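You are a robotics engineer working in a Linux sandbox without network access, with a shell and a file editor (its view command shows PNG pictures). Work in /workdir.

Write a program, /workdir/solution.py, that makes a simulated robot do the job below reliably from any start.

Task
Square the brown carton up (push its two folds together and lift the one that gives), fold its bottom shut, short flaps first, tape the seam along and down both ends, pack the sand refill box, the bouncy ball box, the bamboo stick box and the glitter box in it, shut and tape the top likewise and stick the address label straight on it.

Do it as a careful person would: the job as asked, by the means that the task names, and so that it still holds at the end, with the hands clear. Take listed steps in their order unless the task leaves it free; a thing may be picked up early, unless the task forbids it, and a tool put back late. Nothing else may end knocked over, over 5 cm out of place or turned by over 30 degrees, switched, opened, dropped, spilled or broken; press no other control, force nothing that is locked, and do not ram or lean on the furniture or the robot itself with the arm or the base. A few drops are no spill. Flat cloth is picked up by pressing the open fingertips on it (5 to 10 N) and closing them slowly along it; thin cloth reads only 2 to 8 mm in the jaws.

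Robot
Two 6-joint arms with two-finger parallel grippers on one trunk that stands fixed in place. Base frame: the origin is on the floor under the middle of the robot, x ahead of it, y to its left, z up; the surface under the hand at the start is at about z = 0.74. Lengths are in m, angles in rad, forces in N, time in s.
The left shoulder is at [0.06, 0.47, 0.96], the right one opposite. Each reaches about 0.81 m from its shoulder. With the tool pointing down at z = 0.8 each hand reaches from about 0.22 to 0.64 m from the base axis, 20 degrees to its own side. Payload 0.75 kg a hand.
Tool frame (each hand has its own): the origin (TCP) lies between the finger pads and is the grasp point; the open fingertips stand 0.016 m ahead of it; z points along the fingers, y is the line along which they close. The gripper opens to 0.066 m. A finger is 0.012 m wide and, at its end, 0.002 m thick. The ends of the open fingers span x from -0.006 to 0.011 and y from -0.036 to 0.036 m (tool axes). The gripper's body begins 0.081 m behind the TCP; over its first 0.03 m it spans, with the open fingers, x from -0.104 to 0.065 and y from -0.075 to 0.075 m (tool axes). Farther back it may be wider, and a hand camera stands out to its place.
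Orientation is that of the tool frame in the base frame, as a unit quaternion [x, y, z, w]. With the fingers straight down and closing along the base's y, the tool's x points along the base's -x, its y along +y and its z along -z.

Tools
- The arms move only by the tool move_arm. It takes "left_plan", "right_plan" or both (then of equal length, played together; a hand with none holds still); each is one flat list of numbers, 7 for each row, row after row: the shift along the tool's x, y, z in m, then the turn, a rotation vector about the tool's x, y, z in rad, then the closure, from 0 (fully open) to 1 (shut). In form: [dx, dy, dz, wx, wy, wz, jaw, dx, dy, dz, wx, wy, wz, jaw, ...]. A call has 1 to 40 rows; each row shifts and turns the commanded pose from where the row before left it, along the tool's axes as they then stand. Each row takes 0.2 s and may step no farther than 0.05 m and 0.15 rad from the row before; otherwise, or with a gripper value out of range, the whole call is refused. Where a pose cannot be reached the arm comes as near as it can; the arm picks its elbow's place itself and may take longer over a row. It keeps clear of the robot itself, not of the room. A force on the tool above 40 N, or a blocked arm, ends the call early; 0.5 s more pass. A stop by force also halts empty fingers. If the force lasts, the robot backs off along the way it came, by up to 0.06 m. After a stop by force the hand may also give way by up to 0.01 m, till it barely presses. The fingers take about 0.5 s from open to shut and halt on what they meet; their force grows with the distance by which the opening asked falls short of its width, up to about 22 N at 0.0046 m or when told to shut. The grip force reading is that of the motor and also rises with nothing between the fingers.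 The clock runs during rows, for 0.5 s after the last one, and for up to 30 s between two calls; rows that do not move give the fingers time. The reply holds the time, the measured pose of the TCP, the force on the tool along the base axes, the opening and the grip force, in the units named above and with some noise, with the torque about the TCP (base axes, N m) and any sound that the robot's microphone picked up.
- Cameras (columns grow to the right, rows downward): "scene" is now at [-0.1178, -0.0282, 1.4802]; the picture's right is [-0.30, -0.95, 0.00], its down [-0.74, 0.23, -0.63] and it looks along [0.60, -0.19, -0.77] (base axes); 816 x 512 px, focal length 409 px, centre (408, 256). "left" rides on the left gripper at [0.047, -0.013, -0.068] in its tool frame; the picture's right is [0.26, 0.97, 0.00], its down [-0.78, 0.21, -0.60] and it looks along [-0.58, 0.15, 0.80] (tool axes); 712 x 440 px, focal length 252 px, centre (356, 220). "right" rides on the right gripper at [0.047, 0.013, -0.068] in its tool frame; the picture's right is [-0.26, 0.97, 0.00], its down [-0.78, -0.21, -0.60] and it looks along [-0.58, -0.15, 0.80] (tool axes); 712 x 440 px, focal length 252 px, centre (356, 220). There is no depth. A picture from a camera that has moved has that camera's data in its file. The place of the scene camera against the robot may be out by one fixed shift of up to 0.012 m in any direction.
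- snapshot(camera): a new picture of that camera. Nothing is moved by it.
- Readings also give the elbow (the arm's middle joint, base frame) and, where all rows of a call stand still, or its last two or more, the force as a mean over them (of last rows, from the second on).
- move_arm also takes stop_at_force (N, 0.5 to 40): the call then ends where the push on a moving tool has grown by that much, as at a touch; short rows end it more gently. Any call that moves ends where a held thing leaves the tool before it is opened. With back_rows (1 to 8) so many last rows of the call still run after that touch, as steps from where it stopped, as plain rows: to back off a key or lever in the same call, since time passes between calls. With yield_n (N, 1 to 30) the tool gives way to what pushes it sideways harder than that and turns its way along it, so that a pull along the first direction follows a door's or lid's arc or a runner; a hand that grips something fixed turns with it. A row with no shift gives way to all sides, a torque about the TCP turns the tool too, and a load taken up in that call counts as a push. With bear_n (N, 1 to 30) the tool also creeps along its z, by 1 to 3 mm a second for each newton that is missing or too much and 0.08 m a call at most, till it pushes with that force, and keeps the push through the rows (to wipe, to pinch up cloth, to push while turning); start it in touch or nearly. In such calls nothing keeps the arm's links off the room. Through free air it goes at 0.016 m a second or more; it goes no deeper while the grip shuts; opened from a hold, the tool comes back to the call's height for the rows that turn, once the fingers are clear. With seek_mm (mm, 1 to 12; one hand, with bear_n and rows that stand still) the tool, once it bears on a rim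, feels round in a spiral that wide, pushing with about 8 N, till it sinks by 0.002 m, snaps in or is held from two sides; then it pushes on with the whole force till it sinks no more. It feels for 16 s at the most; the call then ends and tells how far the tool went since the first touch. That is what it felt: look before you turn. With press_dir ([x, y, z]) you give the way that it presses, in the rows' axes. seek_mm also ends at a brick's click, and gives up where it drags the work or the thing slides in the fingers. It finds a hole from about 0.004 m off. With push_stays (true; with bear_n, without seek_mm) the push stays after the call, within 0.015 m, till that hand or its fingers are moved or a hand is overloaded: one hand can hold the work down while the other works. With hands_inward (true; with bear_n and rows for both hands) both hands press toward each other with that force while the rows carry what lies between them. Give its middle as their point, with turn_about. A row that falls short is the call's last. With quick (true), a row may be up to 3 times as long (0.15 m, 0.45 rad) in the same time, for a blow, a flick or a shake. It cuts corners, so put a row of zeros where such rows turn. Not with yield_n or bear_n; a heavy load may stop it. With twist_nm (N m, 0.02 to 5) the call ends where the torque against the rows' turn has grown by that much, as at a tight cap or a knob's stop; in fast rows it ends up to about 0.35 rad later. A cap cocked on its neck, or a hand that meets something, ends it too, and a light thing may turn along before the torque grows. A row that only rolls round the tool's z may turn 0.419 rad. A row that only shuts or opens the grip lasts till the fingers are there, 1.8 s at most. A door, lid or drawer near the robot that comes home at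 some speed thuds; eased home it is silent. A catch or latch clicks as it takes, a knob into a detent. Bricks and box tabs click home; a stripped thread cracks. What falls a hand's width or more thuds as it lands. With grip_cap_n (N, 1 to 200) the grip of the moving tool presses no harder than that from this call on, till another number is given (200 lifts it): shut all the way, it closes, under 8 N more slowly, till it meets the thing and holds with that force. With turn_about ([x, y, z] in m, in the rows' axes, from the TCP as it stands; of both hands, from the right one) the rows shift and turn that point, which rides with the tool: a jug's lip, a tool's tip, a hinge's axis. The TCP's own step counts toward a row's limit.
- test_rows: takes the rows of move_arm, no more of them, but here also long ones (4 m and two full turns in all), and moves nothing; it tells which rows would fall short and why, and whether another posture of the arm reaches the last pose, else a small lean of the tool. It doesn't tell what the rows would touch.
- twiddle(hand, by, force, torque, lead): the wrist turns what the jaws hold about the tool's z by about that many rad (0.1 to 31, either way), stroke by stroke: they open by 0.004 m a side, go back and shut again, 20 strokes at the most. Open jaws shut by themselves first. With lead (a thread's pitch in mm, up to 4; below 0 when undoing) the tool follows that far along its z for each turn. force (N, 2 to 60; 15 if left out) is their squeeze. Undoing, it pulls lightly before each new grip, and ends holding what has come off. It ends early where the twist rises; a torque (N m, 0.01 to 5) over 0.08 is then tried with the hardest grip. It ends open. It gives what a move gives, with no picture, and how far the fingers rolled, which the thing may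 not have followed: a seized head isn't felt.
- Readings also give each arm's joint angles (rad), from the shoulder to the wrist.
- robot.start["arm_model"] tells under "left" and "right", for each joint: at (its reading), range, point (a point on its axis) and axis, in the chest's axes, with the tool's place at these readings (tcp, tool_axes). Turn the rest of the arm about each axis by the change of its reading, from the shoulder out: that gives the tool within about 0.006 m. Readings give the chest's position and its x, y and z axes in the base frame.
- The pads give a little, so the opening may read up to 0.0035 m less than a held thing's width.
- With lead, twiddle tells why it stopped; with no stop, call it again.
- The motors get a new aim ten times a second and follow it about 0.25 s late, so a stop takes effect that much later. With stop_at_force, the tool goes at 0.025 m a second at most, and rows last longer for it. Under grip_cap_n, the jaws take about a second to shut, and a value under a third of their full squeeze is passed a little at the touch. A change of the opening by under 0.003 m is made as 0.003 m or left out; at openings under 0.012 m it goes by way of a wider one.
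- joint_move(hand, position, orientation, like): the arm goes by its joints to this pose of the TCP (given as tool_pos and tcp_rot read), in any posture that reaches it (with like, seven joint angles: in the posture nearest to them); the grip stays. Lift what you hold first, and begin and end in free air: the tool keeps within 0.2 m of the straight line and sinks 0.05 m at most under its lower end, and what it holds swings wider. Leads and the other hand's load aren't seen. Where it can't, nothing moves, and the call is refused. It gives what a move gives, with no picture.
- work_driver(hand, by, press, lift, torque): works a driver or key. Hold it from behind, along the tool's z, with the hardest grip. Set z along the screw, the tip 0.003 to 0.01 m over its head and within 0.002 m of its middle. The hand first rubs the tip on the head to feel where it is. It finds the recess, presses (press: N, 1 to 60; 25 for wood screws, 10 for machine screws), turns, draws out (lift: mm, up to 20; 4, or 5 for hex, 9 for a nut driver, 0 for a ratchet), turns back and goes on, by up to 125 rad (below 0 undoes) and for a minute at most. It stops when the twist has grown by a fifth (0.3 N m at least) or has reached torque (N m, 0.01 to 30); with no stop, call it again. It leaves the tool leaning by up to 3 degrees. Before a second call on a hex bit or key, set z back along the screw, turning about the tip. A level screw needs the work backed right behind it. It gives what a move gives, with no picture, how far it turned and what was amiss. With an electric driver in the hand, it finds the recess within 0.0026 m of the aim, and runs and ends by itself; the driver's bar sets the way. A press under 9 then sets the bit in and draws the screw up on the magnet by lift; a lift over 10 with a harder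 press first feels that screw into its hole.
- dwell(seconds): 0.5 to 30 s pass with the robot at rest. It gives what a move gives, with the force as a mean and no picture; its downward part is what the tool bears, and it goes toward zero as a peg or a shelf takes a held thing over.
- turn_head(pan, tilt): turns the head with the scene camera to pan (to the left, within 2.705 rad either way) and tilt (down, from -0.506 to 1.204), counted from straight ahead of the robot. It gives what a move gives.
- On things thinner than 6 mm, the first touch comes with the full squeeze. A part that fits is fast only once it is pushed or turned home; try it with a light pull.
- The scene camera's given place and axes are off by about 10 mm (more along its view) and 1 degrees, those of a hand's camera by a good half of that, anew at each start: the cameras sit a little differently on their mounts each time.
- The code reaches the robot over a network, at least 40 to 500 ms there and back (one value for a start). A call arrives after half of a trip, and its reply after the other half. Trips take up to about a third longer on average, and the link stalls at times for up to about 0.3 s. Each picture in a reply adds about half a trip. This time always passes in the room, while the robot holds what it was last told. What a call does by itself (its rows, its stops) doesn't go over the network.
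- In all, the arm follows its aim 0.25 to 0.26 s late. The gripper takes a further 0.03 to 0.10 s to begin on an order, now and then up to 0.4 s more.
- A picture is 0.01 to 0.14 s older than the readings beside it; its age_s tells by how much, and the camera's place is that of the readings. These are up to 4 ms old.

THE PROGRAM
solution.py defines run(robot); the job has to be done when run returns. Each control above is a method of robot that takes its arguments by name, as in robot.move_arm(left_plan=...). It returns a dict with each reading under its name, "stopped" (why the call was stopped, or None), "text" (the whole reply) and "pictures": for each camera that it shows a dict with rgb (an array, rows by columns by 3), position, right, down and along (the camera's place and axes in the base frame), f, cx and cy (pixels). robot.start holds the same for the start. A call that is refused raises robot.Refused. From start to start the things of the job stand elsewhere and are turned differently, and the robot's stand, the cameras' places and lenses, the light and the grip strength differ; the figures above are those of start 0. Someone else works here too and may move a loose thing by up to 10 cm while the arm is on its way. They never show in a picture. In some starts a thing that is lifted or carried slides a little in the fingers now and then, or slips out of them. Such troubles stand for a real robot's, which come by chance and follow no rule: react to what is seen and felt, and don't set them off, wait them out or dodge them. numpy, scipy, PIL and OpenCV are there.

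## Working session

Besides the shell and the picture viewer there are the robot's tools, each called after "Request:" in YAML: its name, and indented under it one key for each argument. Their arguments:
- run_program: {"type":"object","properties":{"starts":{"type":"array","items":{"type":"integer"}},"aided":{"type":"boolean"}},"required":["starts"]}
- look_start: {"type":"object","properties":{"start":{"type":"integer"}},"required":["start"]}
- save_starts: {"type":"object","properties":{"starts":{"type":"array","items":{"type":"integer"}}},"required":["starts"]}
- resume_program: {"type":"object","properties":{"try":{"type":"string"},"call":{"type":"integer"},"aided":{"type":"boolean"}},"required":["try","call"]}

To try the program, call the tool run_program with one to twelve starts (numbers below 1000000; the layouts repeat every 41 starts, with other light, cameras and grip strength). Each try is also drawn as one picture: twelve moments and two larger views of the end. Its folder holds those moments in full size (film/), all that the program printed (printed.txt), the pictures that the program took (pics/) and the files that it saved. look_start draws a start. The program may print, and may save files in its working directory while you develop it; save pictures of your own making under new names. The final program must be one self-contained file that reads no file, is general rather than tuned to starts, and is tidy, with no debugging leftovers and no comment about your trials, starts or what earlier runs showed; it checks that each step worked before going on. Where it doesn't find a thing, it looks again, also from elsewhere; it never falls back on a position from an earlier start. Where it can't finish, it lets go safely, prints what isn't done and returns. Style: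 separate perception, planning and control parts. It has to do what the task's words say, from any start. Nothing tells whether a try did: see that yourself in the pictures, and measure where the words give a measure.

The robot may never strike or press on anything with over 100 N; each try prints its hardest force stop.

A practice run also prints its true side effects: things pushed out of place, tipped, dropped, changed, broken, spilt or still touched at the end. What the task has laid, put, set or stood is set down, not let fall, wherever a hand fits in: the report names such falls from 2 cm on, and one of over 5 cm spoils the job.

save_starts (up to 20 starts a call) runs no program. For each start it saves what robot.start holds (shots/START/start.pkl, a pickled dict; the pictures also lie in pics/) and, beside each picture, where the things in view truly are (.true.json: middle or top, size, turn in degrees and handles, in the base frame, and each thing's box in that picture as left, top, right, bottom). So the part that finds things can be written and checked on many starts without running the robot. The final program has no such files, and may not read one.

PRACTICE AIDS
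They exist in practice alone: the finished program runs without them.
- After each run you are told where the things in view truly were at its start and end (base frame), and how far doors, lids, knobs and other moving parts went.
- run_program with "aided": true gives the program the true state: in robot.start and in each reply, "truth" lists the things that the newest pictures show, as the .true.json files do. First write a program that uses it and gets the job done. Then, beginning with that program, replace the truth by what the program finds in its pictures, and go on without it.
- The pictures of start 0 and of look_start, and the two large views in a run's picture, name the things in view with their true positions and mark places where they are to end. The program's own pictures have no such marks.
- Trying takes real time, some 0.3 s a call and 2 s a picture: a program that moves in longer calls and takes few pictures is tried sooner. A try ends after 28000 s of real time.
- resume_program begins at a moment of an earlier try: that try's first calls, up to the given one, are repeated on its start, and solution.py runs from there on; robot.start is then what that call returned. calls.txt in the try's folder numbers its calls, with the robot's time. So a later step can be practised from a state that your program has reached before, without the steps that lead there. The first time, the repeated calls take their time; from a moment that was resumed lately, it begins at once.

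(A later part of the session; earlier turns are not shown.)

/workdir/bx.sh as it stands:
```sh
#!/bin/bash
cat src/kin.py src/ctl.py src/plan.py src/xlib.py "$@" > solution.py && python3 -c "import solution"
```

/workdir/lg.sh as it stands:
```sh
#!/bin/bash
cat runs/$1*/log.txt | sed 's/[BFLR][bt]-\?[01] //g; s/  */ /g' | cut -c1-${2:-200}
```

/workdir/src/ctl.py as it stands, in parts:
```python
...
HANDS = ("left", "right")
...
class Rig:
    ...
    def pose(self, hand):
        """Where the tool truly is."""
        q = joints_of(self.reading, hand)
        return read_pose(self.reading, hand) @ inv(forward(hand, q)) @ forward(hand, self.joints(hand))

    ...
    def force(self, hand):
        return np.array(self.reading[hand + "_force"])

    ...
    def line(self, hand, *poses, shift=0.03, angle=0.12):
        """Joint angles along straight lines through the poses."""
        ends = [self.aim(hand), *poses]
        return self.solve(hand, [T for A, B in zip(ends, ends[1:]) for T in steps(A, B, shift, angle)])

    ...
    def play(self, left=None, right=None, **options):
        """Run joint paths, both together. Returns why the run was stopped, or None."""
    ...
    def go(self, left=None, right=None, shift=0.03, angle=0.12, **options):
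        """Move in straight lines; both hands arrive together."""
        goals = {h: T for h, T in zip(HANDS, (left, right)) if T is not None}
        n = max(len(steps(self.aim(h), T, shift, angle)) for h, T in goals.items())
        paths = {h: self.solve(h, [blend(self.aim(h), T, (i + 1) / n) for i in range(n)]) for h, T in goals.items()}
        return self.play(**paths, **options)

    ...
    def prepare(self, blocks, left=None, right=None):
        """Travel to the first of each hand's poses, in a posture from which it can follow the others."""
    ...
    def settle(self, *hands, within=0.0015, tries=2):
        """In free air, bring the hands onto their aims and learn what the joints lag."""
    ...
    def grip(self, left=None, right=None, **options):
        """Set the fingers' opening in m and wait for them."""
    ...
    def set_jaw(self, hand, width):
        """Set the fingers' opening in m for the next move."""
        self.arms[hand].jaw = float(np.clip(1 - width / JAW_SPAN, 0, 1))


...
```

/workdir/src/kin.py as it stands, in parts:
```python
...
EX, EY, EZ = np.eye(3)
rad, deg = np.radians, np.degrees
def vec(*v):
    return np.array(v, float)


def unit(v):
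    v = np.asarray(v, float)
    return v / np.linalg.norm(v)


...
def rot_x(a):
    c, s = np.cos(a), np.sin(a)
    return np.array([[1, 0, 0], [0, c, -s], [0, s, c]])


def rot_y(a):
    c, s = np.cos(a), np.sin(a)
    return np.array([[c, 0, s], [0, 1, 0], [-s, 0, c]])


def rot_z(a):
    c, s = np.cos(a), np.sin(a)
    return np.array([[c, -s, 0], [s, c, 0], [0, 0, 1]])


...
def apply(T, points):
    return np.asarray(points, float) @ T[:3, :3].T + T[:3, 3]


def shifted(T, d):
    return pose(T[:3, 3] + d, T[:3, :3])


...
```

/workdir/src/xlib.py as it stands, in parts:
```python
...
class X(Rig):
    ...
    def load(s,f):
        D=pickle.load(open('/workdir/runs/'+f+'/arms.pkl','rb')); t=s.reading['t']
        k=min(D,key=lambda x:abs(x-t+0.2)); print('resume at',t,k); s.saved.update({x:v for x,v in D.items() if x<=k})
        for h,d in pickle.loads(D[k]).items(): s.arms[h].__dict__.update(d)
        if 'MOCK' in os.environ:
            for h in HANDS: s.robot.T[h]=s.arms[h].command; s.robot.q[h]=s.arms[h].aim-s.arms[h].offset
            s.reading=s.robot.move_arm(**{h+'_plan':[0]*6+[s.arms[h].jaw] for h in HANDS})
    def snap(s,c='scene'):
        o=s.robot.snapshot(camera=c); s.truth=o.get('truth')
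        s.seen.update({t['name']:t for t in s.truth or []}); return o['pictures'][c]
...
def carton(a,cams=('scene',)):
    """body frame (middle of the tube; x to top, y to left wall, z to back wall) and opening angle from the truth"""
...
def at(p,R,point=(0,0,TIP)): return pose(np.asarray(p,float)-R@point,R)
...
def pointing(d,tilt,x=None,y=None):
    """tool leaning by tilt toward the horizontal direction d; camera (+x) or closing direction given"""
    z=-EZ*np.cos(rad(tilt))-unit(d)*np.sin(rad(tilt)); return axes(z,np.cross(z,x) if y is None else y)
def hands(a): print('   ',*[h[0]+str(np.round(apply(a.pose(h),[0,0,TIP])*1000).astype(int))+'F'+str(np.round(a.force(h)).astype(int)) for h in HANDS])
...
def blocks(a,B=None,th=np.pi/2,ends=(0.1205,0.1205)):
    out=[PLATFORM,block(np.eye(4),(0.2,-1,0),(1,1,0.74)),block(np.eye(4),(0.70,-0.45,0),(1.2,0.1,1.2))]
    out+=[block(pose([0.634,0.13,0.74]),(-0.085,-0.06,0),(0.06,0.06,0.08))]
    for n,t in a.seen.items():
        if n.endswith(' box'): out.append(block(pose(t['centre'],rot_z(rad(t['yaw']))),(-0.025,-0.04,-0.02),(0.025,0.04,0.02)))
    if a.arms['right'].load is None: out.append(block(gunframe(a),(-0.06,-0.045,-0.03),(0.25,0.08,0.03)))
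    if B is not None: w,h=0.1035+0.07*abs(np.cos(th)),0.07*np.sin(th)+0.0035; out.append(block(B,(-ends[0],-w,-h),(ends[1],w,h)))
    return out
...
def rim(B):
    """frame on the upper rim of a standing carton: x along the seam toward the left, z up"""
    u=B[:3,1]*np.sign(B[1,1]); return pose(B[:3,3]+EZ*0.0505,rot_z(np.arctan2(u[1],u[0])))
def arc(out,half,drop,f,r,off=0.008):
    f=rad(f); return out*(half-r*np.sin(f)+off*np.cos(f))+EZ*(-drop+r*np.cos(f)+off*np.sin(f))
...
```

Request:
resume_program:
  try: "027_start12"
  call: 130
  aided: true

```text
start 12: the program ran to its end; ended at 207 s after 15 calls; force stops 0; side effects: none; picture: runs/029_start12/film.png
truly, at the start (base frame, m): brown carton middle [0.448, -0.09, 0.742], turned -90.0 degrees; sand refill box middle [0.334, 0.169, 0.758], turned -137.0 degrees; brown carton inside top [0.403, -0.09, 0.813], turned -90.0 degrees; bouncy ball box middle [0.451, 0.213, 0.757], turned 78.0 degrees; bamboo stick box middle [0.372, 0.082, 0.755], turned -92.0 degrees; glitter box middle [0.512, 0.047, 0.756], turned 73.0 degrees; address label middle [0.608, 0.13, 0.815], turned -90.0 degrees; brown carton back wall middle [0.448, -0.23, 0.751], turned to 178.0 degrees (shut 90.0, open 0.0); brown carton back bottom flap middle [0.362, -0.23, 0.751], turned to 0.0 degrees (shut 90.0, open 0.0); brown carton back top flap middle [0.534, -0.23, 0.751], turned to 0.0 degrees (shut 90.0, open 0.0); brown carton front bottom flap middle [0.362, -0.09, 0.742], turned to 0.0 degrees (shut 90.0, open 0.0); brown carton left wall middle [0.448, -0.06, 0.748], turned to 2.0 degrees (shut 90.0, open 0.0); brown carton left bottom flap middle [0.366, -0.06, 0.748], turned to 0.0 degrees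 (shut 90.0, open 0.0); brown carton front top flap middle [0.534, -0.09, 0.742], turned to 0.0 degrees (shut 90.0, open 0.0); brown carton left top flap middle [0.53, -0.06, 0.748], turned to 0.0 degrees (shut 90.0, open 0.0); red tape gun middle [0.472, -0.453, 0.769], turned 5.0 degrees
truly, at the end (base frame, m): brown carton middle [0.328, -0.125, 0.861], turned -47.0 degrees; sand refill box middle [0.334, 0.169, 0.758], turned -137.0 degrees; brown carton inside top [0.38, -0.076, 0.906], turned -47.0 degrees; bouncy ball box middle [0.451, 0.214, 0.757], turned 78.0 degrees; bamboo stick box middle [0.366, 0.096, 0.755], turned -88.0 degrees; glitter box middle [0.528, 0.179, 0.756], turned 87.0 degrees; address label middle [0.608, 0.13, 0.815], turned -90.0 degrees; brown carton left bottom flap middle [0.333, -0.026, 0.92], turned to 70.2 degrees (shut 90.0, open 0.0); brown carton right bottom flap middle [0.427, -0.126, 0.921], turned to 68.2 degrees (shut 90.0, open 0.0); brown carton left wall middle [0.311, -0.002, 0.861], turned to 89.8 degrees (shut 90.0, open 0.0); brown carton right wall middle [0.45, -0.15, 0.861], turned to 89.8 degrees (shut 90.0, open 0.0); brown carton back bottom flap middle [0.433, -0.027, 0.948], turned to 0.0 degrees (shut 90.0, open 0.0); brown carton front bottom flap middle [0.328, -0.125, 0.948], turned to 0.7 degrees (shut 90.0, open 0.0); brown carton back wall middle [0.433, -0.027, 0.861], turned to 90.2 degrees (shut 90.0, open 0.0); brown carton left top flap middle [0.312, -0.003, 0.779], turned to 4.0 degrees (shut 90.0, open 0.0); brown carton right top flap middle [0.45, -0.15, 0.779], turned to -0.0 degrees (shut 90.0, open 0.0)
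truly, parts that move: brown carton back wall turns from 90 (shut) to 0 (open) degrees: 178 at the start, 90.2 to 178 on the way, 90.2 at the end; brown carton back bottom flap turns from 90 (shut) to 0 (open) degrees: 0 at the start, 0 to 0 on the way, 0 at the end; brown carton back top flap turns from 90 (shut) to 0 (open) degrees: 0 at the start, 0 to 0.4 on the way, 0.4 at the end; brown carton front bottom flap turns from 90 (shut) to 0 (open) degrees: 0 at the start, 0 to 0.7 on the way, 0.7 at the end; brown carton left wall turns from 90 (shut) to 0 (open) degrees: 2 at the start, 2 to 89.8 on the way, 89.8 at the end; brown carton left bottom flap turns from 90 (shut) to 0 (open) degrees: 0 at the start, 0 to 125.7 on the way, 70.2 at the end; brown carton front top flap turns from 90 (shut) to 0 (open) degrees: 0 at the start, 0 to 0 on the way, 0 at the end; brown carton left top flap turns from 90 (shut) to 0 (open) degrees: 0 at the start, 0 to 4 on the way, 4 at the end
```

```bash
cd /workdir && ./lg.sh 029_start12 160
```

```text
resume at 196.5 196.4
t196 carton [381 -76 861] x [-0. 0. -1.] y [-0.68 0.73 0. ] th 90 Lb62 Lt4 Rb56 n 10 err 1
t199 carton [381 -77 861] x [-0. -0. -1.] y [-0.68 0.73 0. ] th 90 Lb82 Lt4 Rb81 n 10 err 1
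 l[337 -28 918]F[ 1 -3 8] r[ 424 -122 918]F[4 4 7]
t200 carton [381 -77 861] x [-0. -0. -1.] y [-0.68 0.73 0. ] th 90 Lb98 Lt4 Rb96 n 10 err 1
 l[336 -26 910]F[ 2 -3 8] r[ 424 -122 908]F[2 5 8]
t201 carton [381 -77 861] x [-0. -0. -1.] y [-0.68 0.73 -0. ] th 90 Lb113 Lt4 Rb109 n 10 err 1
 l[335 -25 902]F[ 2 -2 8] r[ 427 -124 901]F[3 5 8]
t202 carton [381 -77 861] x [ 0. -0. -1.] y [-0.68 0.73 -0. ] th 90 Lb126 Lt4 Rb123 n 10 err 1
 l[334 -23 896]F[ 2 -4 10] r[ 428 -126 892]F[2 4 8]
t204 carton [381 -77 861] x [-0. -0. -1.] y [-0.68 0.73 -0. ] th 90 Lb125 Lt4 Rb125 n 11 err 1
 l[334 -24 896]F[ 9 -11 15] r[ 428 -126 890]F[-8 -1 14]
t206 carton [380 -76 861] x [ 0. 0. -1.] y [-0.68 0.73 0. ] th 90 Lb70 Lt4 Rb68 n 10 err 1
 l[319 -9 950]F[ 6 -12 -3] r[ 442 -144 950]F[-18 -8 -4]
t206 carton [380 -76 861] x [ 0. 0. -1.] y [-0.68 0.73 0. ] th 90 Lb70 Lt4 Rb68 n 10 err 1
```

```bash
cd /workdir && cat > src/x12.py <<'E'
def run(robot):
    a=X(robot); a.load('029_start12'); a.theta=rad(90)
    B,th=carton(a); M=pose([0.381,-0.076,0.861],rot_z(rad(43))@rot_y(np.pi/2))
    if 'MOCK' in os.environ: th=rad(90); B=M; a.seen['glitter box']['centre']=[0.528,0.179,0.756]
    S=rim(B); a.set_jaw('left',1); a.set_jaw('right',1); sd={'left':1,'right':-1}
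    def P(h,f,r,off=0.007): o=sd[h]*EX; return S@at(arc(o,0.1,0.0035,f,r,off),pointing(o,35,x=-o))
    def both(*F,**k): a.play(**{h:a.line(h,*[P(h,*f) for f in F],**k) for h in sd})
    for n,t in ((4,0),(1,1),(1,2),(1,4)):
        for k in range(n):
            both((50,0.04),(90,0.034),(110,0.03),(145,0.031),shift=0.012)
            for i in range(t): robot.dwell(seconds=30)
            if k==n-1: carton(a)
            both((120,0.03),(90,0.032),(60,0.035),(40,0.04),shift=0.015)
        carton(a)
    robot.dwell(seconds=30); carton(a)
E
./bx.sh src/x12.py && T0=206 timeout 100 python3 mock.py 12; tail -1 runs/029_start12/calls.txt
```

```text
mock t 234 calls 15
145 206.6 s snapshot
```

Request:
resume_program:
  try: "029_start12"
  call: 145
  aided: true

```text
start 12: the program ran to its end; ended at 480 s after 32 calls; force stops 0; side effects: none; picture: runs/030_start12/film.png
truly, at the start (base frame, m): brown carton middle [0.448, -0.09, 0.742], turned -90.0 degrees; sand refill box middle [0.334, 0.169, 0.758], turned -137.0 degrees; brown carton inside top [0.403, -0.09, 0.813], turned -90.0 degrees; bouncy ball box middle [0.451, 0.213, 0.757], turned 78.0 degrees; bamboo stick box middle [0.372, 0.082, 0.755], turned -92.0 degrees; glitter box middle [0.512, 0.047, 0.756], turned 73.0 degrees; address label middle [0.608, 0.13, 0.815], turned -90.0 degrees; brown carton back wall middle [0.448, -0.23, 0.751], turned to 178.0 degrees (shut 90.0, open 0.0); brown carton back bottom flap middle [0.362, -0.23, 0.751], turned to 0.0 degrees (shut 90.0, open 0.0); brown carton back top flap middle [0.534, -0.23, 0.751], turned to 0.0 degrees (shut 90.0, open 0.0); brown carton front bottom flap middle [0.362, -0.09, 0.742], turned to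 0.0 degrees (shut 90.0, open 0.0); brown carton left wall middle [0.448, -0.06, 0.748], turned to 2.0 degrees (shut 90.0, open 0.0); brown carton left bottom flap middle [0.366, -0.06, 0.748], turned to 0.0 degrees (shut 90.0, open 0.0); brown carton front top flap middle [0.534, -0.09, 0.742], turned to 0.0 degrees (shut 90.0, open 0.0); brown carton left top flap middle [0.53, -0.06, 0.748], turned to 0.0 degrees (shut 90.0, open 0.0); red tape gun middle [0.472, -0.453, 0.769], turned 5.0 degrees
truly, at the end (base frame, m): brown carton middle [0.327, -0.125, 0.861], turned -46.0 degrees; sand refill box middle [0.334, 0.169, 0.758], turned -137.0 degrees; brown carton inside top [0.379, -0.076, 0.906], turned -46.0 degrees; bouncy ball box middle [0.451, 0.214, 0.757], turned 78.0 degrees; bamboo stick box middle [0.366, 0.096, 0.755], turned -88.0 degrees; glitter box middle [0.528, 0.179, 0.756], turned 87.0 degrees; address label middle [0.608, 0.13, 0.815], turned -90.0 degrees; brown carton left bottom flap middle [0.333, -0.028, 0.917], turned to 75.3 degrees (shut 90.0, open 0.0); brown carton right bottom flap middle [0.427, -0.125, 0.917], turned to 75.1 degrees (shut 90.0, open 0.0); brown carton left wall middle [0.309, -0.003, 0.861], turned to 89.0 degrees (shut 90.0, open 0.0); brown carton right wall middle [0.45, -0.15, 0.861], turned to 89.0 degrees (shut 90.0, open 0.0); brown carton back bottom flap middle [0.432, -0.028, 0.948], turned to -0.0 degrees (shut 90.0, open 0.0); brown carton front bottom flap middle [0.327, -0.125, 0.948], turned to 0.5 degrees (shut 90.0, open 0.0); brown carton back wall middle [0.432, -0.028, 0.861], turned to 91.0 degrees (shut 90.0, open 0.0); brown carton left top flap middle [0.311, -0.005, 0.779], turned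 to 4.0 degrees (shut 90.0, open 0.0); brown carton right top flap middle [0.45, -0.15, 0.779], turned to -0.0 degrees (shut 90.0, open 0.0)
truly, parts that move: brown carton back wall turns from 90 (shut) to 0 (open) degrees: 178 at the start, 90.2 to 178 on the way, 91 at the end; brown carton back bottom flap turns from 90 (shut) to 0 (open) degrees: 0 at the start, 0 to 0 on the way, -0 at the end; brown carton back top flap turns from 90 (shut) to 0 (open) degrees: 0 at the start, 0 to 0 on the way, 0 at the end; brown carton front bottom flap turns from 90 (shut) to 0 (open) degrees: 0 at the start, 0 to 0.7 on the way, 0.5 at the end; brown carton left wall turns from 90 (shut) to 0 (open) degrees: 2 at the start, 2 to 89.8 on the way, 89 at the end; brown carton left bottom flap turns from 90 (shut) to 0 (open) degrees: 0 at the start, 0 to 125.8 on the way, 75.3 at the end; brown carton front top flap turns from 90 (shut) to 0 (open) degrees: 0 at the start, 0 to 0 on the way, 0 at the end; brown carton left top flap turns from 90 (shut) to 0 (open) degrees: 0 at the start, 0 to 4 on the way, 4 at the end
```

```bash
cd /workdir && ./lg.sh 030_start12 160
```

```text
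resume at 206.6 206.3
t207 carton [380 -76 861] x [ 0. 0. -1.] y [-0.68 0.73 0. ] th 90 Lb70 Lt4 Rb68 n 10 err 1
t220 carton [381 -77 861] x [ 0. -0. -1.] y [-0.69 0.72 -0. ] th 89 Lb125 Lt4 Rb125 n 10 err 1
t222 carton [380 -76 861] x [ 0. -0. -1.] y [-0.69 0.72 -0. ] th 89 Lb74 Lt4 Rb73 n 10 err 1
t225 carton [381 -77 861] x [ 0. 0. -1.] y [-0.69 0.72 -0. ] th 89 Lb125 Lt4 Rb125 n 10 err 1
t257 carton [380 -76 861] x [ 0. -0. -1.] y [-0.69 0.72 -0. ] th 89 Lb75 Lt4 Rb75 n 10 err 1
t259 carton [380 -77 861] x [ 0. -0. -1.] y [-0.69 0.72 -0. ] th 89 Lb125 Lt4 Rb125 n 10 err 1
t323 carton [379 -76 861] x [-0. -0. -1.] y [-0.69 0.72 -0. ] th 89 Lb75 Lt4 Rb75 n 10 err 1
t325 carton [380 -77 861] x [-0. 0. -1.] y [-0.69 0.72 0. ] th 88 Lb125 Lt4 Rb125 n 10 err 1
t449 carton [380 -77 861] x [ 0. -0. -1.] y [-0.69 0.72 -0. ] th 89 Lb75 Lt4 Rb75 n 10 err 1
t449 carton [380 -77 861] x [ 0. -0. -1.] y [-0.69 0.72 -0. ] th 89 Lb75 Lt4 Rb75 n 10 err 1
```

```bash
cd /workdir
cat >> src/xlib.py <<'E'
def longflaps2(a,B,th,trial=False):
    S=rim(B); a.set_jaw('left',0); sd={'left':-1,'right':1}
    def P(h,f,r=0.055,off=0.008,x=0.0,t=45):
        o=sd[h]*EY; w=S[:3,:3]@unit(o+vec(0.7 if h=='left' else 0,0,0)); return at(apply(S,arc(o,0.07175,0,f,r,off)+x*EX),pointing(w,t,x=-w))
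    if trial:
        a.set_jaw('right',0); a.prepare(blocks(a,B,th),**{h:[P(h,f) for f in (-25,0,30,60,92)] for h in sd}); a.settle(*HANDS)
        for f in (8,16,22,28,34):
            a.go(**{h:P(h,f) for h in sd},shift=0.004); carton(a); hands(a)
            if np.linalg.norm(a.force('right'))>33: break
        a.robot.dwell(seconds=3); carton(a); a.go(**{h:P(h,-25) for h in sd}); B,th=carton(a)
        if 'MOCK' not in os.environ: S=rim(B)
    a.set_jaw('right',1)
    def Hd(z): return S@at([0,0.042,z],pointing(EY,3,x=-EY))
    L=lambda f,**k: P('left',f,x=0.05,**k)
    a.prepare(blocks(a,B,th),right=[Hd(0.09),Hd(-0.015)],left=[L(-25),L(0),L(30),L(60),L(92)]); a.go(right=Hd(0.03)); a.settle(*HANDS)
    a.go(right=Hd(-0.014),shift=0.008); carton(a); hands(a); a.snap('right')
    for f in (10,25,45): a.go(left=L(f),shift=0.008); carton(a); hands(a)
    a.play(left=a.line('left',L(60,r=0.052),L(80,r=0.048),L(98,r=0.045),shift=0.01)); carton(a); hands(a)
    a.go(right=Hd(0.09)); carton(a)
    R=lambda f,**k: P('right',f,x=-0.03,**k)
    a.set_jaw('right',0); a.play(right=a.line('right',shifted(R(-25),0.04*EZ),R(-25))); a.settle('right')
    for F in ((0,15),(30,45),(60,80,98)): a.play(right=a.line('right',*[R(f,r=0.055-0.0001*f) for f in F],shift=0.01)); carton(a); hands(a)
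    a.robot.dwell(seconds=6)
    a.play(**{h:a.line(h,*[G(f) for f in (70,40,10)],shift=0.02) for h,G in (('left',L),('right',R))}); return carton(a)
E
cat > src/x12.py <<'E'
def run(robot):
    a=X(robot); a.load('030_start12'); a.theta=rad(90)
    B,th=carton(a); M=pose([0.381,-0.076,0.861],rot_z(rad(43))@rot_y(np.pi/2))
    if 'MOCK' in os.environ: th=rad(90); B=M; a.seen['glitter box']['centre']=[0.528,0.179,0.756]
    longflaps2(a,B,th,True)
E
./bx.sh src/x12.py && T0=257 timeout 100 python3 mock.py 12; grep -n " 25[5-9]\.. s" runs/030_start12/calls.txt
```

```text
mock t 302 calls 28
158:158 255.2 s dwell
159:159 255.2 s snapshot
160:160 257.3 s move_arm
161:161 257.4 s snapshot
162:162 259.4 s move_arm
```

Request:
resume_program:
  try: "030_start12"
  call: 161
  aided: true

```text
start 12: the program ran to its end; ended at 316 s after 48 calls; force stops 1, the hardest at 40 N; side effects: order carton front bottom is still touched; picture: runs/031_start12/film.png
truly, at the start (base frame, m): brown carton middle [0.448, -0.09, 0.742], turned -90.0 degrees; sand refill box middle [0.334, 0.169, 0.758], turned -137.0 degrees; brown carton inside top [0.403, -0.09, 0.813], turned -90.0 degrees; bouncy ball box middle [0.451, 0.213, 0.757], turned 78.0 degrees; bamboo stick box middle [0.372, 0.082, 0.755], turned -92.0 degrees; glitter box middle [0.512, 0.047, 0.756], turned 73.0 degrees; address label middle [0.608, 0.13, 0.815], turned -90.0 degrees; brown carton back wall middle [0.448, -0.23, 0.751], turned to 178.0 degrees (shut 90.0, open 0.0); brown carton back bottom flap middle [0.362, -0.23, 0.751], turned to 0.0 degrees (shut 90.0, open 0.0); brown carton back top flap middle [0.534, -0.23, 0.751], turned to 0.0 degrees (shut 90.0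, open 0.0); brown carton front bottom flap middle [0.362, -0.09, 0.742], turned to 0.0 degrees (shut 90.0, open 0.0); brown carton left wall middle [0.448, -0.06, 0.748], turned to 2.0 degrees (shut 90.0, open 0.0); brown carton left bottom flap middle [0.366, -0.06, 0.748], turned to 0.0 degrees (shut 90.0, open 0.0); brown carton front top flap middle [0.534, -0.09, 0.742], turned to 0.0 degrees (shut 90.0, open 0.0); brown carton left top flap middle [0.53, -0.06, 0.748], turned to 0.0 degrees (shut 90.0, open 0.0); red tape gun middle [0.472, -0.453, 0.769], turned 5.0 degrees
truly, at the end (base frame, m): brown carton middle [0.288, -0.177, 0.861], turned -46.0 degrees; sand refill box middle [0.334, 0.169, 0.758], turned -137.0 degrees; brown carton inside top [0.339, -0.128, 0.907], turned -46.0 degrees; bouncy ball box middle [0.451, 0.214, 0.757], turned 78.0 degrees; bamboo stick box middle [0.366, 0.096, 0.755], turned -88.0 degrees; glitter box middle [0.528, 0.179, 0.756], turned 87.0 degrees; address label middle [0.608, 0.13, 0.815], turned -90.0 degrees; brown carton front bottom flap middle [0.287, -0.178, 0.948], turned to -0.7 degrees (shut 90.0, open 0.0); brown carton right bottom flap middle [0.387, -0.177, 0.918], turned to 74.9 degrees (shut 90.0, open 0.0); brown carton back bottom flap middle [0.392, -0.08, 0.949], turned to 1.3 degrees (shut 90.0, open 0.0); brown carton left bottom flap middle [0.293, -0.08, 0.918], turned to 74.8 degrees (shut 90.0, open 0.0); brown carton right wall middle [0.411, -0.202, 0.862], turned to 89.3 degrees (shut 90.0, open 0.0); brown carton back wall middle [0.393, -0.079, 0.862], turned to 90.7 degrees (shut 90.0, open 0.0); brown carton left wall middle [0.27, -0.055, 0.862], turned to 89.3 degrees (shut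 90.0, open 0.0); brown carton front top flap middle [0.288, -0.177, 0.775], turned to -0.4 degrees (shut 90.0, open 0.0); brown carton right top flap middle [0.411, -0.201, 0.779], turned to -0.0 degrees (shut 90.0, open 0.0)
truly, parts that move: brown carton back wall turns from 90 (shut) to 0 (open) degrees: 178 at the start, 90.1 to 178 on the way, 90.7 at the end; brown carton back bottom flap turns from 90 (shut) to 0 (open) degrees: 0 at the start, 0 to 12.4 on the way, 1.3 at the end; brown carton back top flap turns from 90 (shut) to 0 (open) degrees: 0 at the start, -2.1 to 2.7 on the way, 1.2 at the end; brown carton front bottom flap turns from 90 (shut) to 0 (open) degrees: 0 at the start, -1.2 to 12.6 on the way, -0.7 at the end; brown carton left wall turns from 90 (shut) to 0 (open) degrees: 2 at the start, 2 to 89.9 on the way, 89.3 at the end; brown carton left bottom flap turns from 90 (shut) to 0 (open) degrees: 0 at the start, 0 to 125.8 on the way, 74.8 at the end; brown carton front top flap turns from 90 (shut) to 0 (open) degrees: 0 at the start, -0.4 to 2.7 on the way, -0.4 at the end; brown carton left top flap turns from 90 (shut) to 0 (open) degrees: 0 at the start, 0 to 4.1 on the way, 4.1 at the end
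```

```bash
cd /workdir && ./lg.sh 031_start12 160
```

```text
resume at 257.4 257.3
t257 carton [380 -76 861] x [ 0. -0. -1.] y [-0.69 0.72 -0. ] th 89 Lb75 Lt4 Rb75 n 10 err 1
t273 carton [382 -76 862] x [-0. -0. -1.] y [-0.7 0.71 0. ] th 89 Bb3 Fb4 Lb75 Rb75 n 10 err 1
 l[434 -22 960]F[ 6 -2 -4] r[ 329 -129 966]F[-7 -9 -1]
t274 carton [382 -74 862] x [-0.01 -0.01 -1. ] y [-0.69 0.72 -0. ] th 89 Bb8 Fb9 Lb75 Rb75 n 10 err 1
 l[434 -26 962]F[ 19 -11 0] r[ 333 -123 966]F[ -8 -11 -1]
t275 carton [384 -71 862] x [-0.01 -0.01 -1. ] y [-0.68 0.73 0. ] th 90 Bb11 Bt2 Fb11 Lb75 Rb75 n 10 err 1
 l[435 -27 963]F[20 -7 1] r[ 337 -118 965]F[-11 -15 -1]
t276 carton [388 -68 861] x [-0. -0. -1.] y [-0.67 0.75 -0. ] th 90 Bb12 Bt3 Fb12 Lb75 Rb75 n 10 err 1
 l[438 -26 963]F[16 -1 0] r[ 339 -115 964]F[-12 -14 3]
t278 carton [390 -65 861] x [ 0. -0. -1.] y [-0.65 0.76 -0. ] th 90 Bb12 Bt3 Fb12 Lb75 Rb75 n 10 err 1
 l[441 -25 963]F[25 -3 4] r[ 341 -111 964]F[-18 -20 6]
t278 carton [391 -65 861] x [-0. -0. -1.] y [-0.65 0.76 -0. ] th 90 Bb12 Bt3 Fb13 Lb76 Rb76 n 10 err 1
t282 carton [381 -70 861] x [ 0. -0. -1.] y [-0.7 0.72 -0. ] th 89 Lb75 Rb75 n 10 err 1
t290 carton [381 -69 861] x [ 0. 0. -1.] y [-0.7 0.72 -0. ] th 89 Lb94 Rb100 n 10 err 1
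 l[419 37 957]F[-2 1 3] r[ 355 -101 899]F[1 3 6]
t292 carton [380 -69 862] x [ 0. 0.01 -1. ] y [-0.7 0.72 0. ] th 89 Bb4 Lb94 Rb101 n 10 err 1
 l[398 18 964]F[13 -6 -3] r[ 355 -101 899]F[0 1 6]
t294 carton [368 -71 862] x [ 0. 0. -1.] y [-0.78 0.63 0. ] th 89 Bb4 Lb89 Rb102 n 10 err 1
 l[388 7 962]F[14 -9 -1] r[ 355 -101 898]F[1 1 6]
t295 carton [358 -76 861] x [ 0. 0. -1.] y [-0.84 0.55 0. ] th 88 Bb6 Lb85 Rb103 n 10 err 1
 l[378 -4 958]F[4 2 7] r[ 355 -102 898]F[0 0 5]
t297 carton [347 -92 861] x [-0. -0. -1.] y [-0.87 0.5 0. ] th 87 Bb2 Bt-2 Ft3 Lb84 Rb104 n 10 err 1
 l[368 -15 914]F[3 1 4] r[ 355 -102 897]F[ 0 -1 4]
t298 carton [345 -95 861] x [ 0. -0. -1.] y [-0.87 0.5 -0. ] th 87 Lb75 Lt4 Rb78 n 10 err 1
t304 carton [344 -91 862] x [-0. 0. -1.] y [-0.88 0.48 0. ] th 90 Fb4 Lb75 Lt4 Rb75 n 10 err 1
 l[366 -15 912]F[2 2 4] r[ 349 -139 973]F[-8 -6 14]
t306 carton [344 -91 861] x [-0. -0. -1.] y [-0.88 0.48 0. ] th 90 Fb11 Lb75 Lt4 Rb75 n 10 err 1
 l[366 -15 911]F[1 2 3] r[ 367 -120 966]F[-10 -7 17]
t307.8 r [ 374 -111 974] e[0 0 0] F[0 0 0] op0 stopped in row 6 (right hand): the force on the tool passed its limit at 40 N (the readings are from after the st
t308 carton [346 -91 861] x [-0. 0. -1.] y [-0.87 0.49 0. ] th 89 Lb75 Lt4 Rb75 n 10 err 1
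 l[368 -14 911]F[-1 1 0] r[ 382 -102 963]F[0 0 0]
t316 carton [ 340 -128 862] x [ 0. 0.01 -1. ] y [-0.69 0.72 0. ] th 89 Lb75 Rb75 n 10 err 1
```

View /workdir/runs/031_start12/film.png

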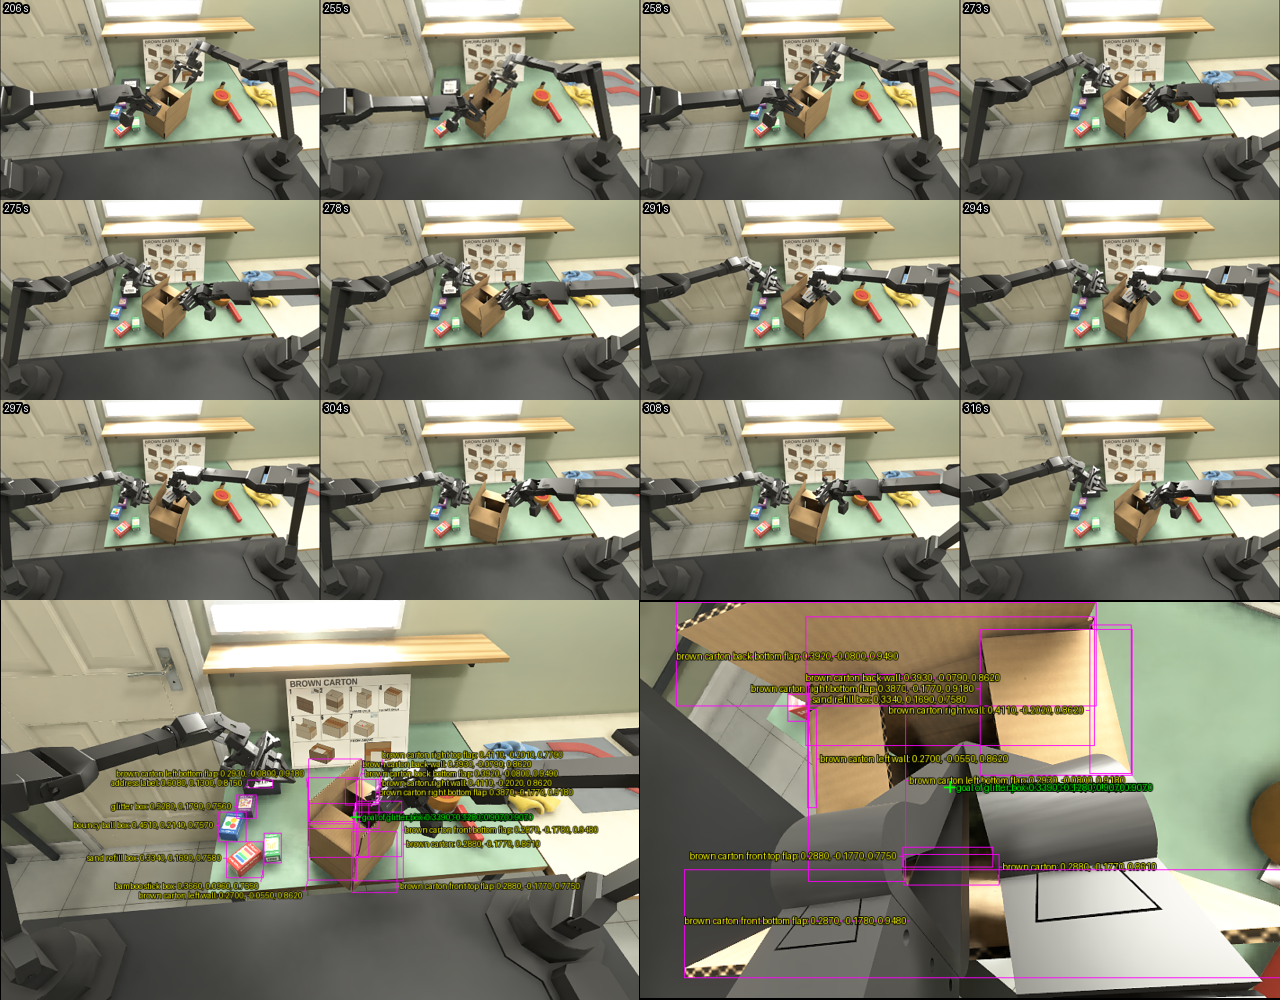

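```bash
cd /workdir
cat >> src/xlib.py <<'E'
def longflaps3(a,B,th):
    S=rim(B); a.set_jaw('right',1); a.set_jaw('left',0.04)
    def L(g,back=0): return S@pose([0,-0.07175,0],rot_x(-rad(g)))@pose([0.078,0,0.047],pointing(EX,68,x=EX))@pose([0,0,-back])
    def Hd(z): return S@at([0,0.042,z],pointing(EY,3,x=-EY))
    def R(f,off=0.008,x=-0.02,t=45): return S@at(arc(EY,0.07175,0,f,0.055-0.0001*f,off)+x*EX,pointing(EY,t,x=-EY))
    a.prepare(blocks(a,B,th),right=[Hd(0.09),Hd(-0.015)],left=[L(0,0.06),L(0),L(25),L(50),L(72),L(55,0.06)]); a.go(right=Hd(0.03)); a.settle(*HANDS)
    a.go(left=L(0),shift=0.015); a.grip(left=0); carton(a)
    a.go(right=Hd(-0.014),shift=0.008); carton(a); hands(a)
    a.play(left=a.line('left',L(12),L(25),L(38),shift=0.008)); carton(a); hands(a)
    a.go(right=Hd(0.09)); a.play(left=a.line('left',L(50),L(62),L(72),shift=0.008)); carton(a); hands(a)
    a.set_jaw('right',0); a.play(right=a.line('right',shifted(R(-25),0.04*EZ),R(-25))); a.settle('right')
    for F in ((0,15),(30,45),(60,80,98)): a.play(right=a.line('right',*[R(f) for f in F],shift=0.01)); carton(a); hands(a)
    a.go(left=L(58)); a.grip(left=0.03); a.go(left=L(55,0.06)); carton(a)
    a.robot.dwell(seconds=3)
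    a.play(right=a.line('right',*[R(f) for f in (70,40,10)],shift=0.02)); return carton(a)
E
cat > src/x12.py <<'E'
def run(robot):
    a=X(robot); a.load('030_start12'); a.theta=rad(90)
    B,th=carton(a); M=pose([0.381,-0.076,0.861],rot_z(rad(43))@rot_y(np.pi/2))
    if 'MOCK' in os.environ: th=rad(90); B=M; a.seen['glitter box']['centre']=[0.528,0.179,0.756]
    longflaps3(a,B,th)
E
./bx.sh src/x12.py && T0=257 timeout 100 python3 mock.py 12
```

```text
mock t 301 calls 24
```

Request:
resume_program:
  try: "030_start12"
  call: 161
  aided: true

```text
start 12: the program ran to its end; ended at 307 s after 34 calls; force stops 0; side effects: none; picture: runs/032_start12/film.png
truly, at the start (base frame, m): brown carton middle [0.448, -0.09, 0.742], turned -90.0 degrees; sand refill box middle [0.334, 0.169, 0.758], turned -137.0 degrees; brown carton inside top [0.403, -0.09, 0.813], turned -90.0 degrees; bouncy ball box middle [0.451, 0.213, 0.757], turned 78.0 degrees; bamboo stick box middle [0.372, 0.082, 0.755], turned -92.0 degrees; glitter box middle [0.512, 0.047, 0.756], turned 73.0 degrees; address label middle [0.608, 0.13, 0.815], turned -90.0 degrees; brown carton back wall middle [0.448, -0.23, 0.751], turned to 178.0 degrees (shut 90.0, open 0.0); brown carton back bottom flap middle [0.362, -0.23, 0.751], turned to 0.0 degrees (shut 90.0, open 0.0); brown carton back top flap middle [0.534, -0.23, 0.751], turned to 0.0 degrees (shut 90.0, open 0.0); brown carton front bottom flap middle [0.362, -0.09, 0.742], turned to 0.0 degrees (shut 90.0, open 0.0); brown carton left wall middle [0.448, -0.06, 0.748], turned to 2.0 degrees (shut 90.0, open 0.0); brown carton left bottom flap middle [0.366, -0.06, 0.748], turned to 0.0 degrees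 (shut 90.0, open 0.0); brown carton front top flap middle [0.534, -0.09, 0.742], turned to 0.0 degrees (shut 90.0, open 0.0); brown carton left top flap middle [0.53, -0.06, 0.748], turned to 0.0 degrees (shut 90.0, open 0.0); red tape gun middle [0.472, -0.453, 0.769], turned 5.0 degrees
truly, at the end (base frame, m): brown carton middle [0.327, -0.124, 0.861], turned -44.0 degrees; sand refill box middle [0.334, 0.169, 0.758], turned -137.0 degrees; brown carton inside top [0.377, -0.073, 0.906], turned -44.0 degrees; bouncy ball box middle [0.451, 0.214, 0.757], turned 78.0 degrees; bamboo stick box middle [0.366, 0.096, 0.755], turned -88.0 degrees; glitter box middle [0.528, 0.179, 0.756], turned 87.0 degrees; address label middle [0.608, 0.13, 0.815], turned -90.0 degrees; brown carton front bottom flap middle [0.346, -0.105, 0.935], turned to 49.1 degrees (shut 90.0, open 0.0); brown carton left bottom flap middle [0.33, -0.027, 0.91], turned to 86.9 degrees (shut 90.0, open 0.0); brown carton left wall middle [0.305, -0.002, 0.861], turned to 89.6 degrees (shut 90.0, open 0.0); brown carton right bottom flap middle [0.425, -0.119, 0.911], turned to 86.3 degrees (shut 90.0, open 0.0); brown carton back bottom flap middle [0.413, -0.037, 0.94], turned to 37.6 degrees (shut 90.0, open 0.0); brown carton right wall middle [0.45, -0.144, 0.861], turned to 89.6 degrees (shut 90.0, open 0.0); brown carton back wall middle [0.428, -0.022, 0.861], turned to 90.4 degrees (shut 90.0, open 0.0); brown carton left top flap middle [0.307, -0.003, 0.779], turned to 4.0 degrees (shut 90.0, open 0.0); brown carton front top flap middle [0.328, -0.123, 0.775], turned to 1.3 degrees (shut 90.0, open 0.0)
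truly, parts that move: brown carton back wall turns from 90 (shut) to 0 (open) degrees: 178 at the start, 90.3 to 178 on the way, 90.4 at the end; brown carton back bottom flap turns from 90 (shut) to 0 (open) degrees: 0 at the start, -0.3 to 66.6 on the way, 37.6 at the end; brown carton back top flap turns from 90 (shut) to 0 (open) degrees: 0 at the start, 0 to 0 on the way, 0 at the end; brown carton front bottom flap turns from 90 (shut) to 0 (open) degrees: 0 at the start, -4 to 87 on the way, 49.1 at the end; brown carton left wall turns from 90 (shut) to 0 (open) degrees: 2 at the start, 2 to 89.7 on the way, 89.6 at the end; brown carton left bottom flap turns from 90 (shut) to 0 (open) degrees: 0 at the start, 0 to 93.2 on the way, 86.9 at the end; brown carton front top flap turns from 90 (shut) to 0 (open) degrees: 0 at the start, -0.5 to 2.2 on the way, 1.3 at the end; brown carton left top flap turns from 90 (shut) to 0 (open) degrees: 0 at the start, 0 to 4 on the way, 4 at the end
```

```bash
cd /workdir && ./lg.sh 032_start12 160; tail -1 runs/032_start12/calls.txt
```

```text
resume at 257.4 257.3
t257 carton [380 -76 861] x [ 0. -0. -1.] y [-0.69 0.72 -0. ] th 89 Lb75 Lt4 Rb75 n 10 err 1
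t280 carton [380 -75 862] x [-0. -0. -1.] y [-0.69 0.73 0. ] th 89 Lb75 Lt4 Rb75 n 11 err 1
t282 carton [380 -74 862] x [ 0. 0. -1.] y [-0.69 0.73 0. ] th 89 Fb-4 Lb92 Lt4 Rb101 n 11 err 1
 l[389 18 953]F[-5 6 0] r[ 353 -109 899]F[4 3 8]
t284 carton [381 -74 862] x [ 0.01 0.01 -1. ] y [-0.68 0.73 0. ] th 88 Bb34 Fb-3 Lb93 Rb102 n 10 err 1
 l[373 2 948]F[-2 10 5] r[ 353 -109 897]F[3 2 8]
t288 carton [377 -77 864] x [ 0.03 0.02 -1. ] y [-0.68 0.73 -0.01] th 88 Bb67 Lb87 Lt4 Rb89 n 10 err 1
 l[359 -10 932]F[-3 8 10] r[ 351 -109 1000]F[-1 -1 -6]
t293 carton [381 -74 863] x [ 0.01 0.01 -1. ] y [-0.69 0.72 -0. ] th 88 Bb66 Fb11 Lb87 Lt4 Rb89 n 10 err 1
 l[363 -7 931]F[0 6 9] r[ 346 -140 964]F[-10 -11 1]
t295 carton [383 -73 862] x [ 0.01 0. -1. ] y [-0.69 0.72 -0. ] th 88 Bb66 Fb35 Lb87 Lt4 Rb89 n 10 err 1
 l[365 -5 931]F[1 7 9] r[ 366 -122 954]F[ -9 -11 4]
t297 carton [382 -74 862] x [ 0.01 0. -1. ] y [-0.69 0.72 -0. ] th 89 Bb66 Fb79 Lb89 Lt4 Rb89 n 10 err 1
 l[364 -6 930]F[0 6 7] r[ 381 -109 925]F[ 0 1 11]
t301 carton [378 -74 861] x [ 0. -0. -1.] y [-0.71 0.7 -0. ] th 90 Bb38 Fb86 Ft2 Lb89 Lt4 Rb89 n 10 err 1
t306 carton [378 -73 861] x [ 0. 0. -1.] y [-0.71 0.7 -0. ] th 90 Bb38 Fb49 Lb87 Lt4 Rb86 n 10 err 1
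195 306.5 s snapshot
```

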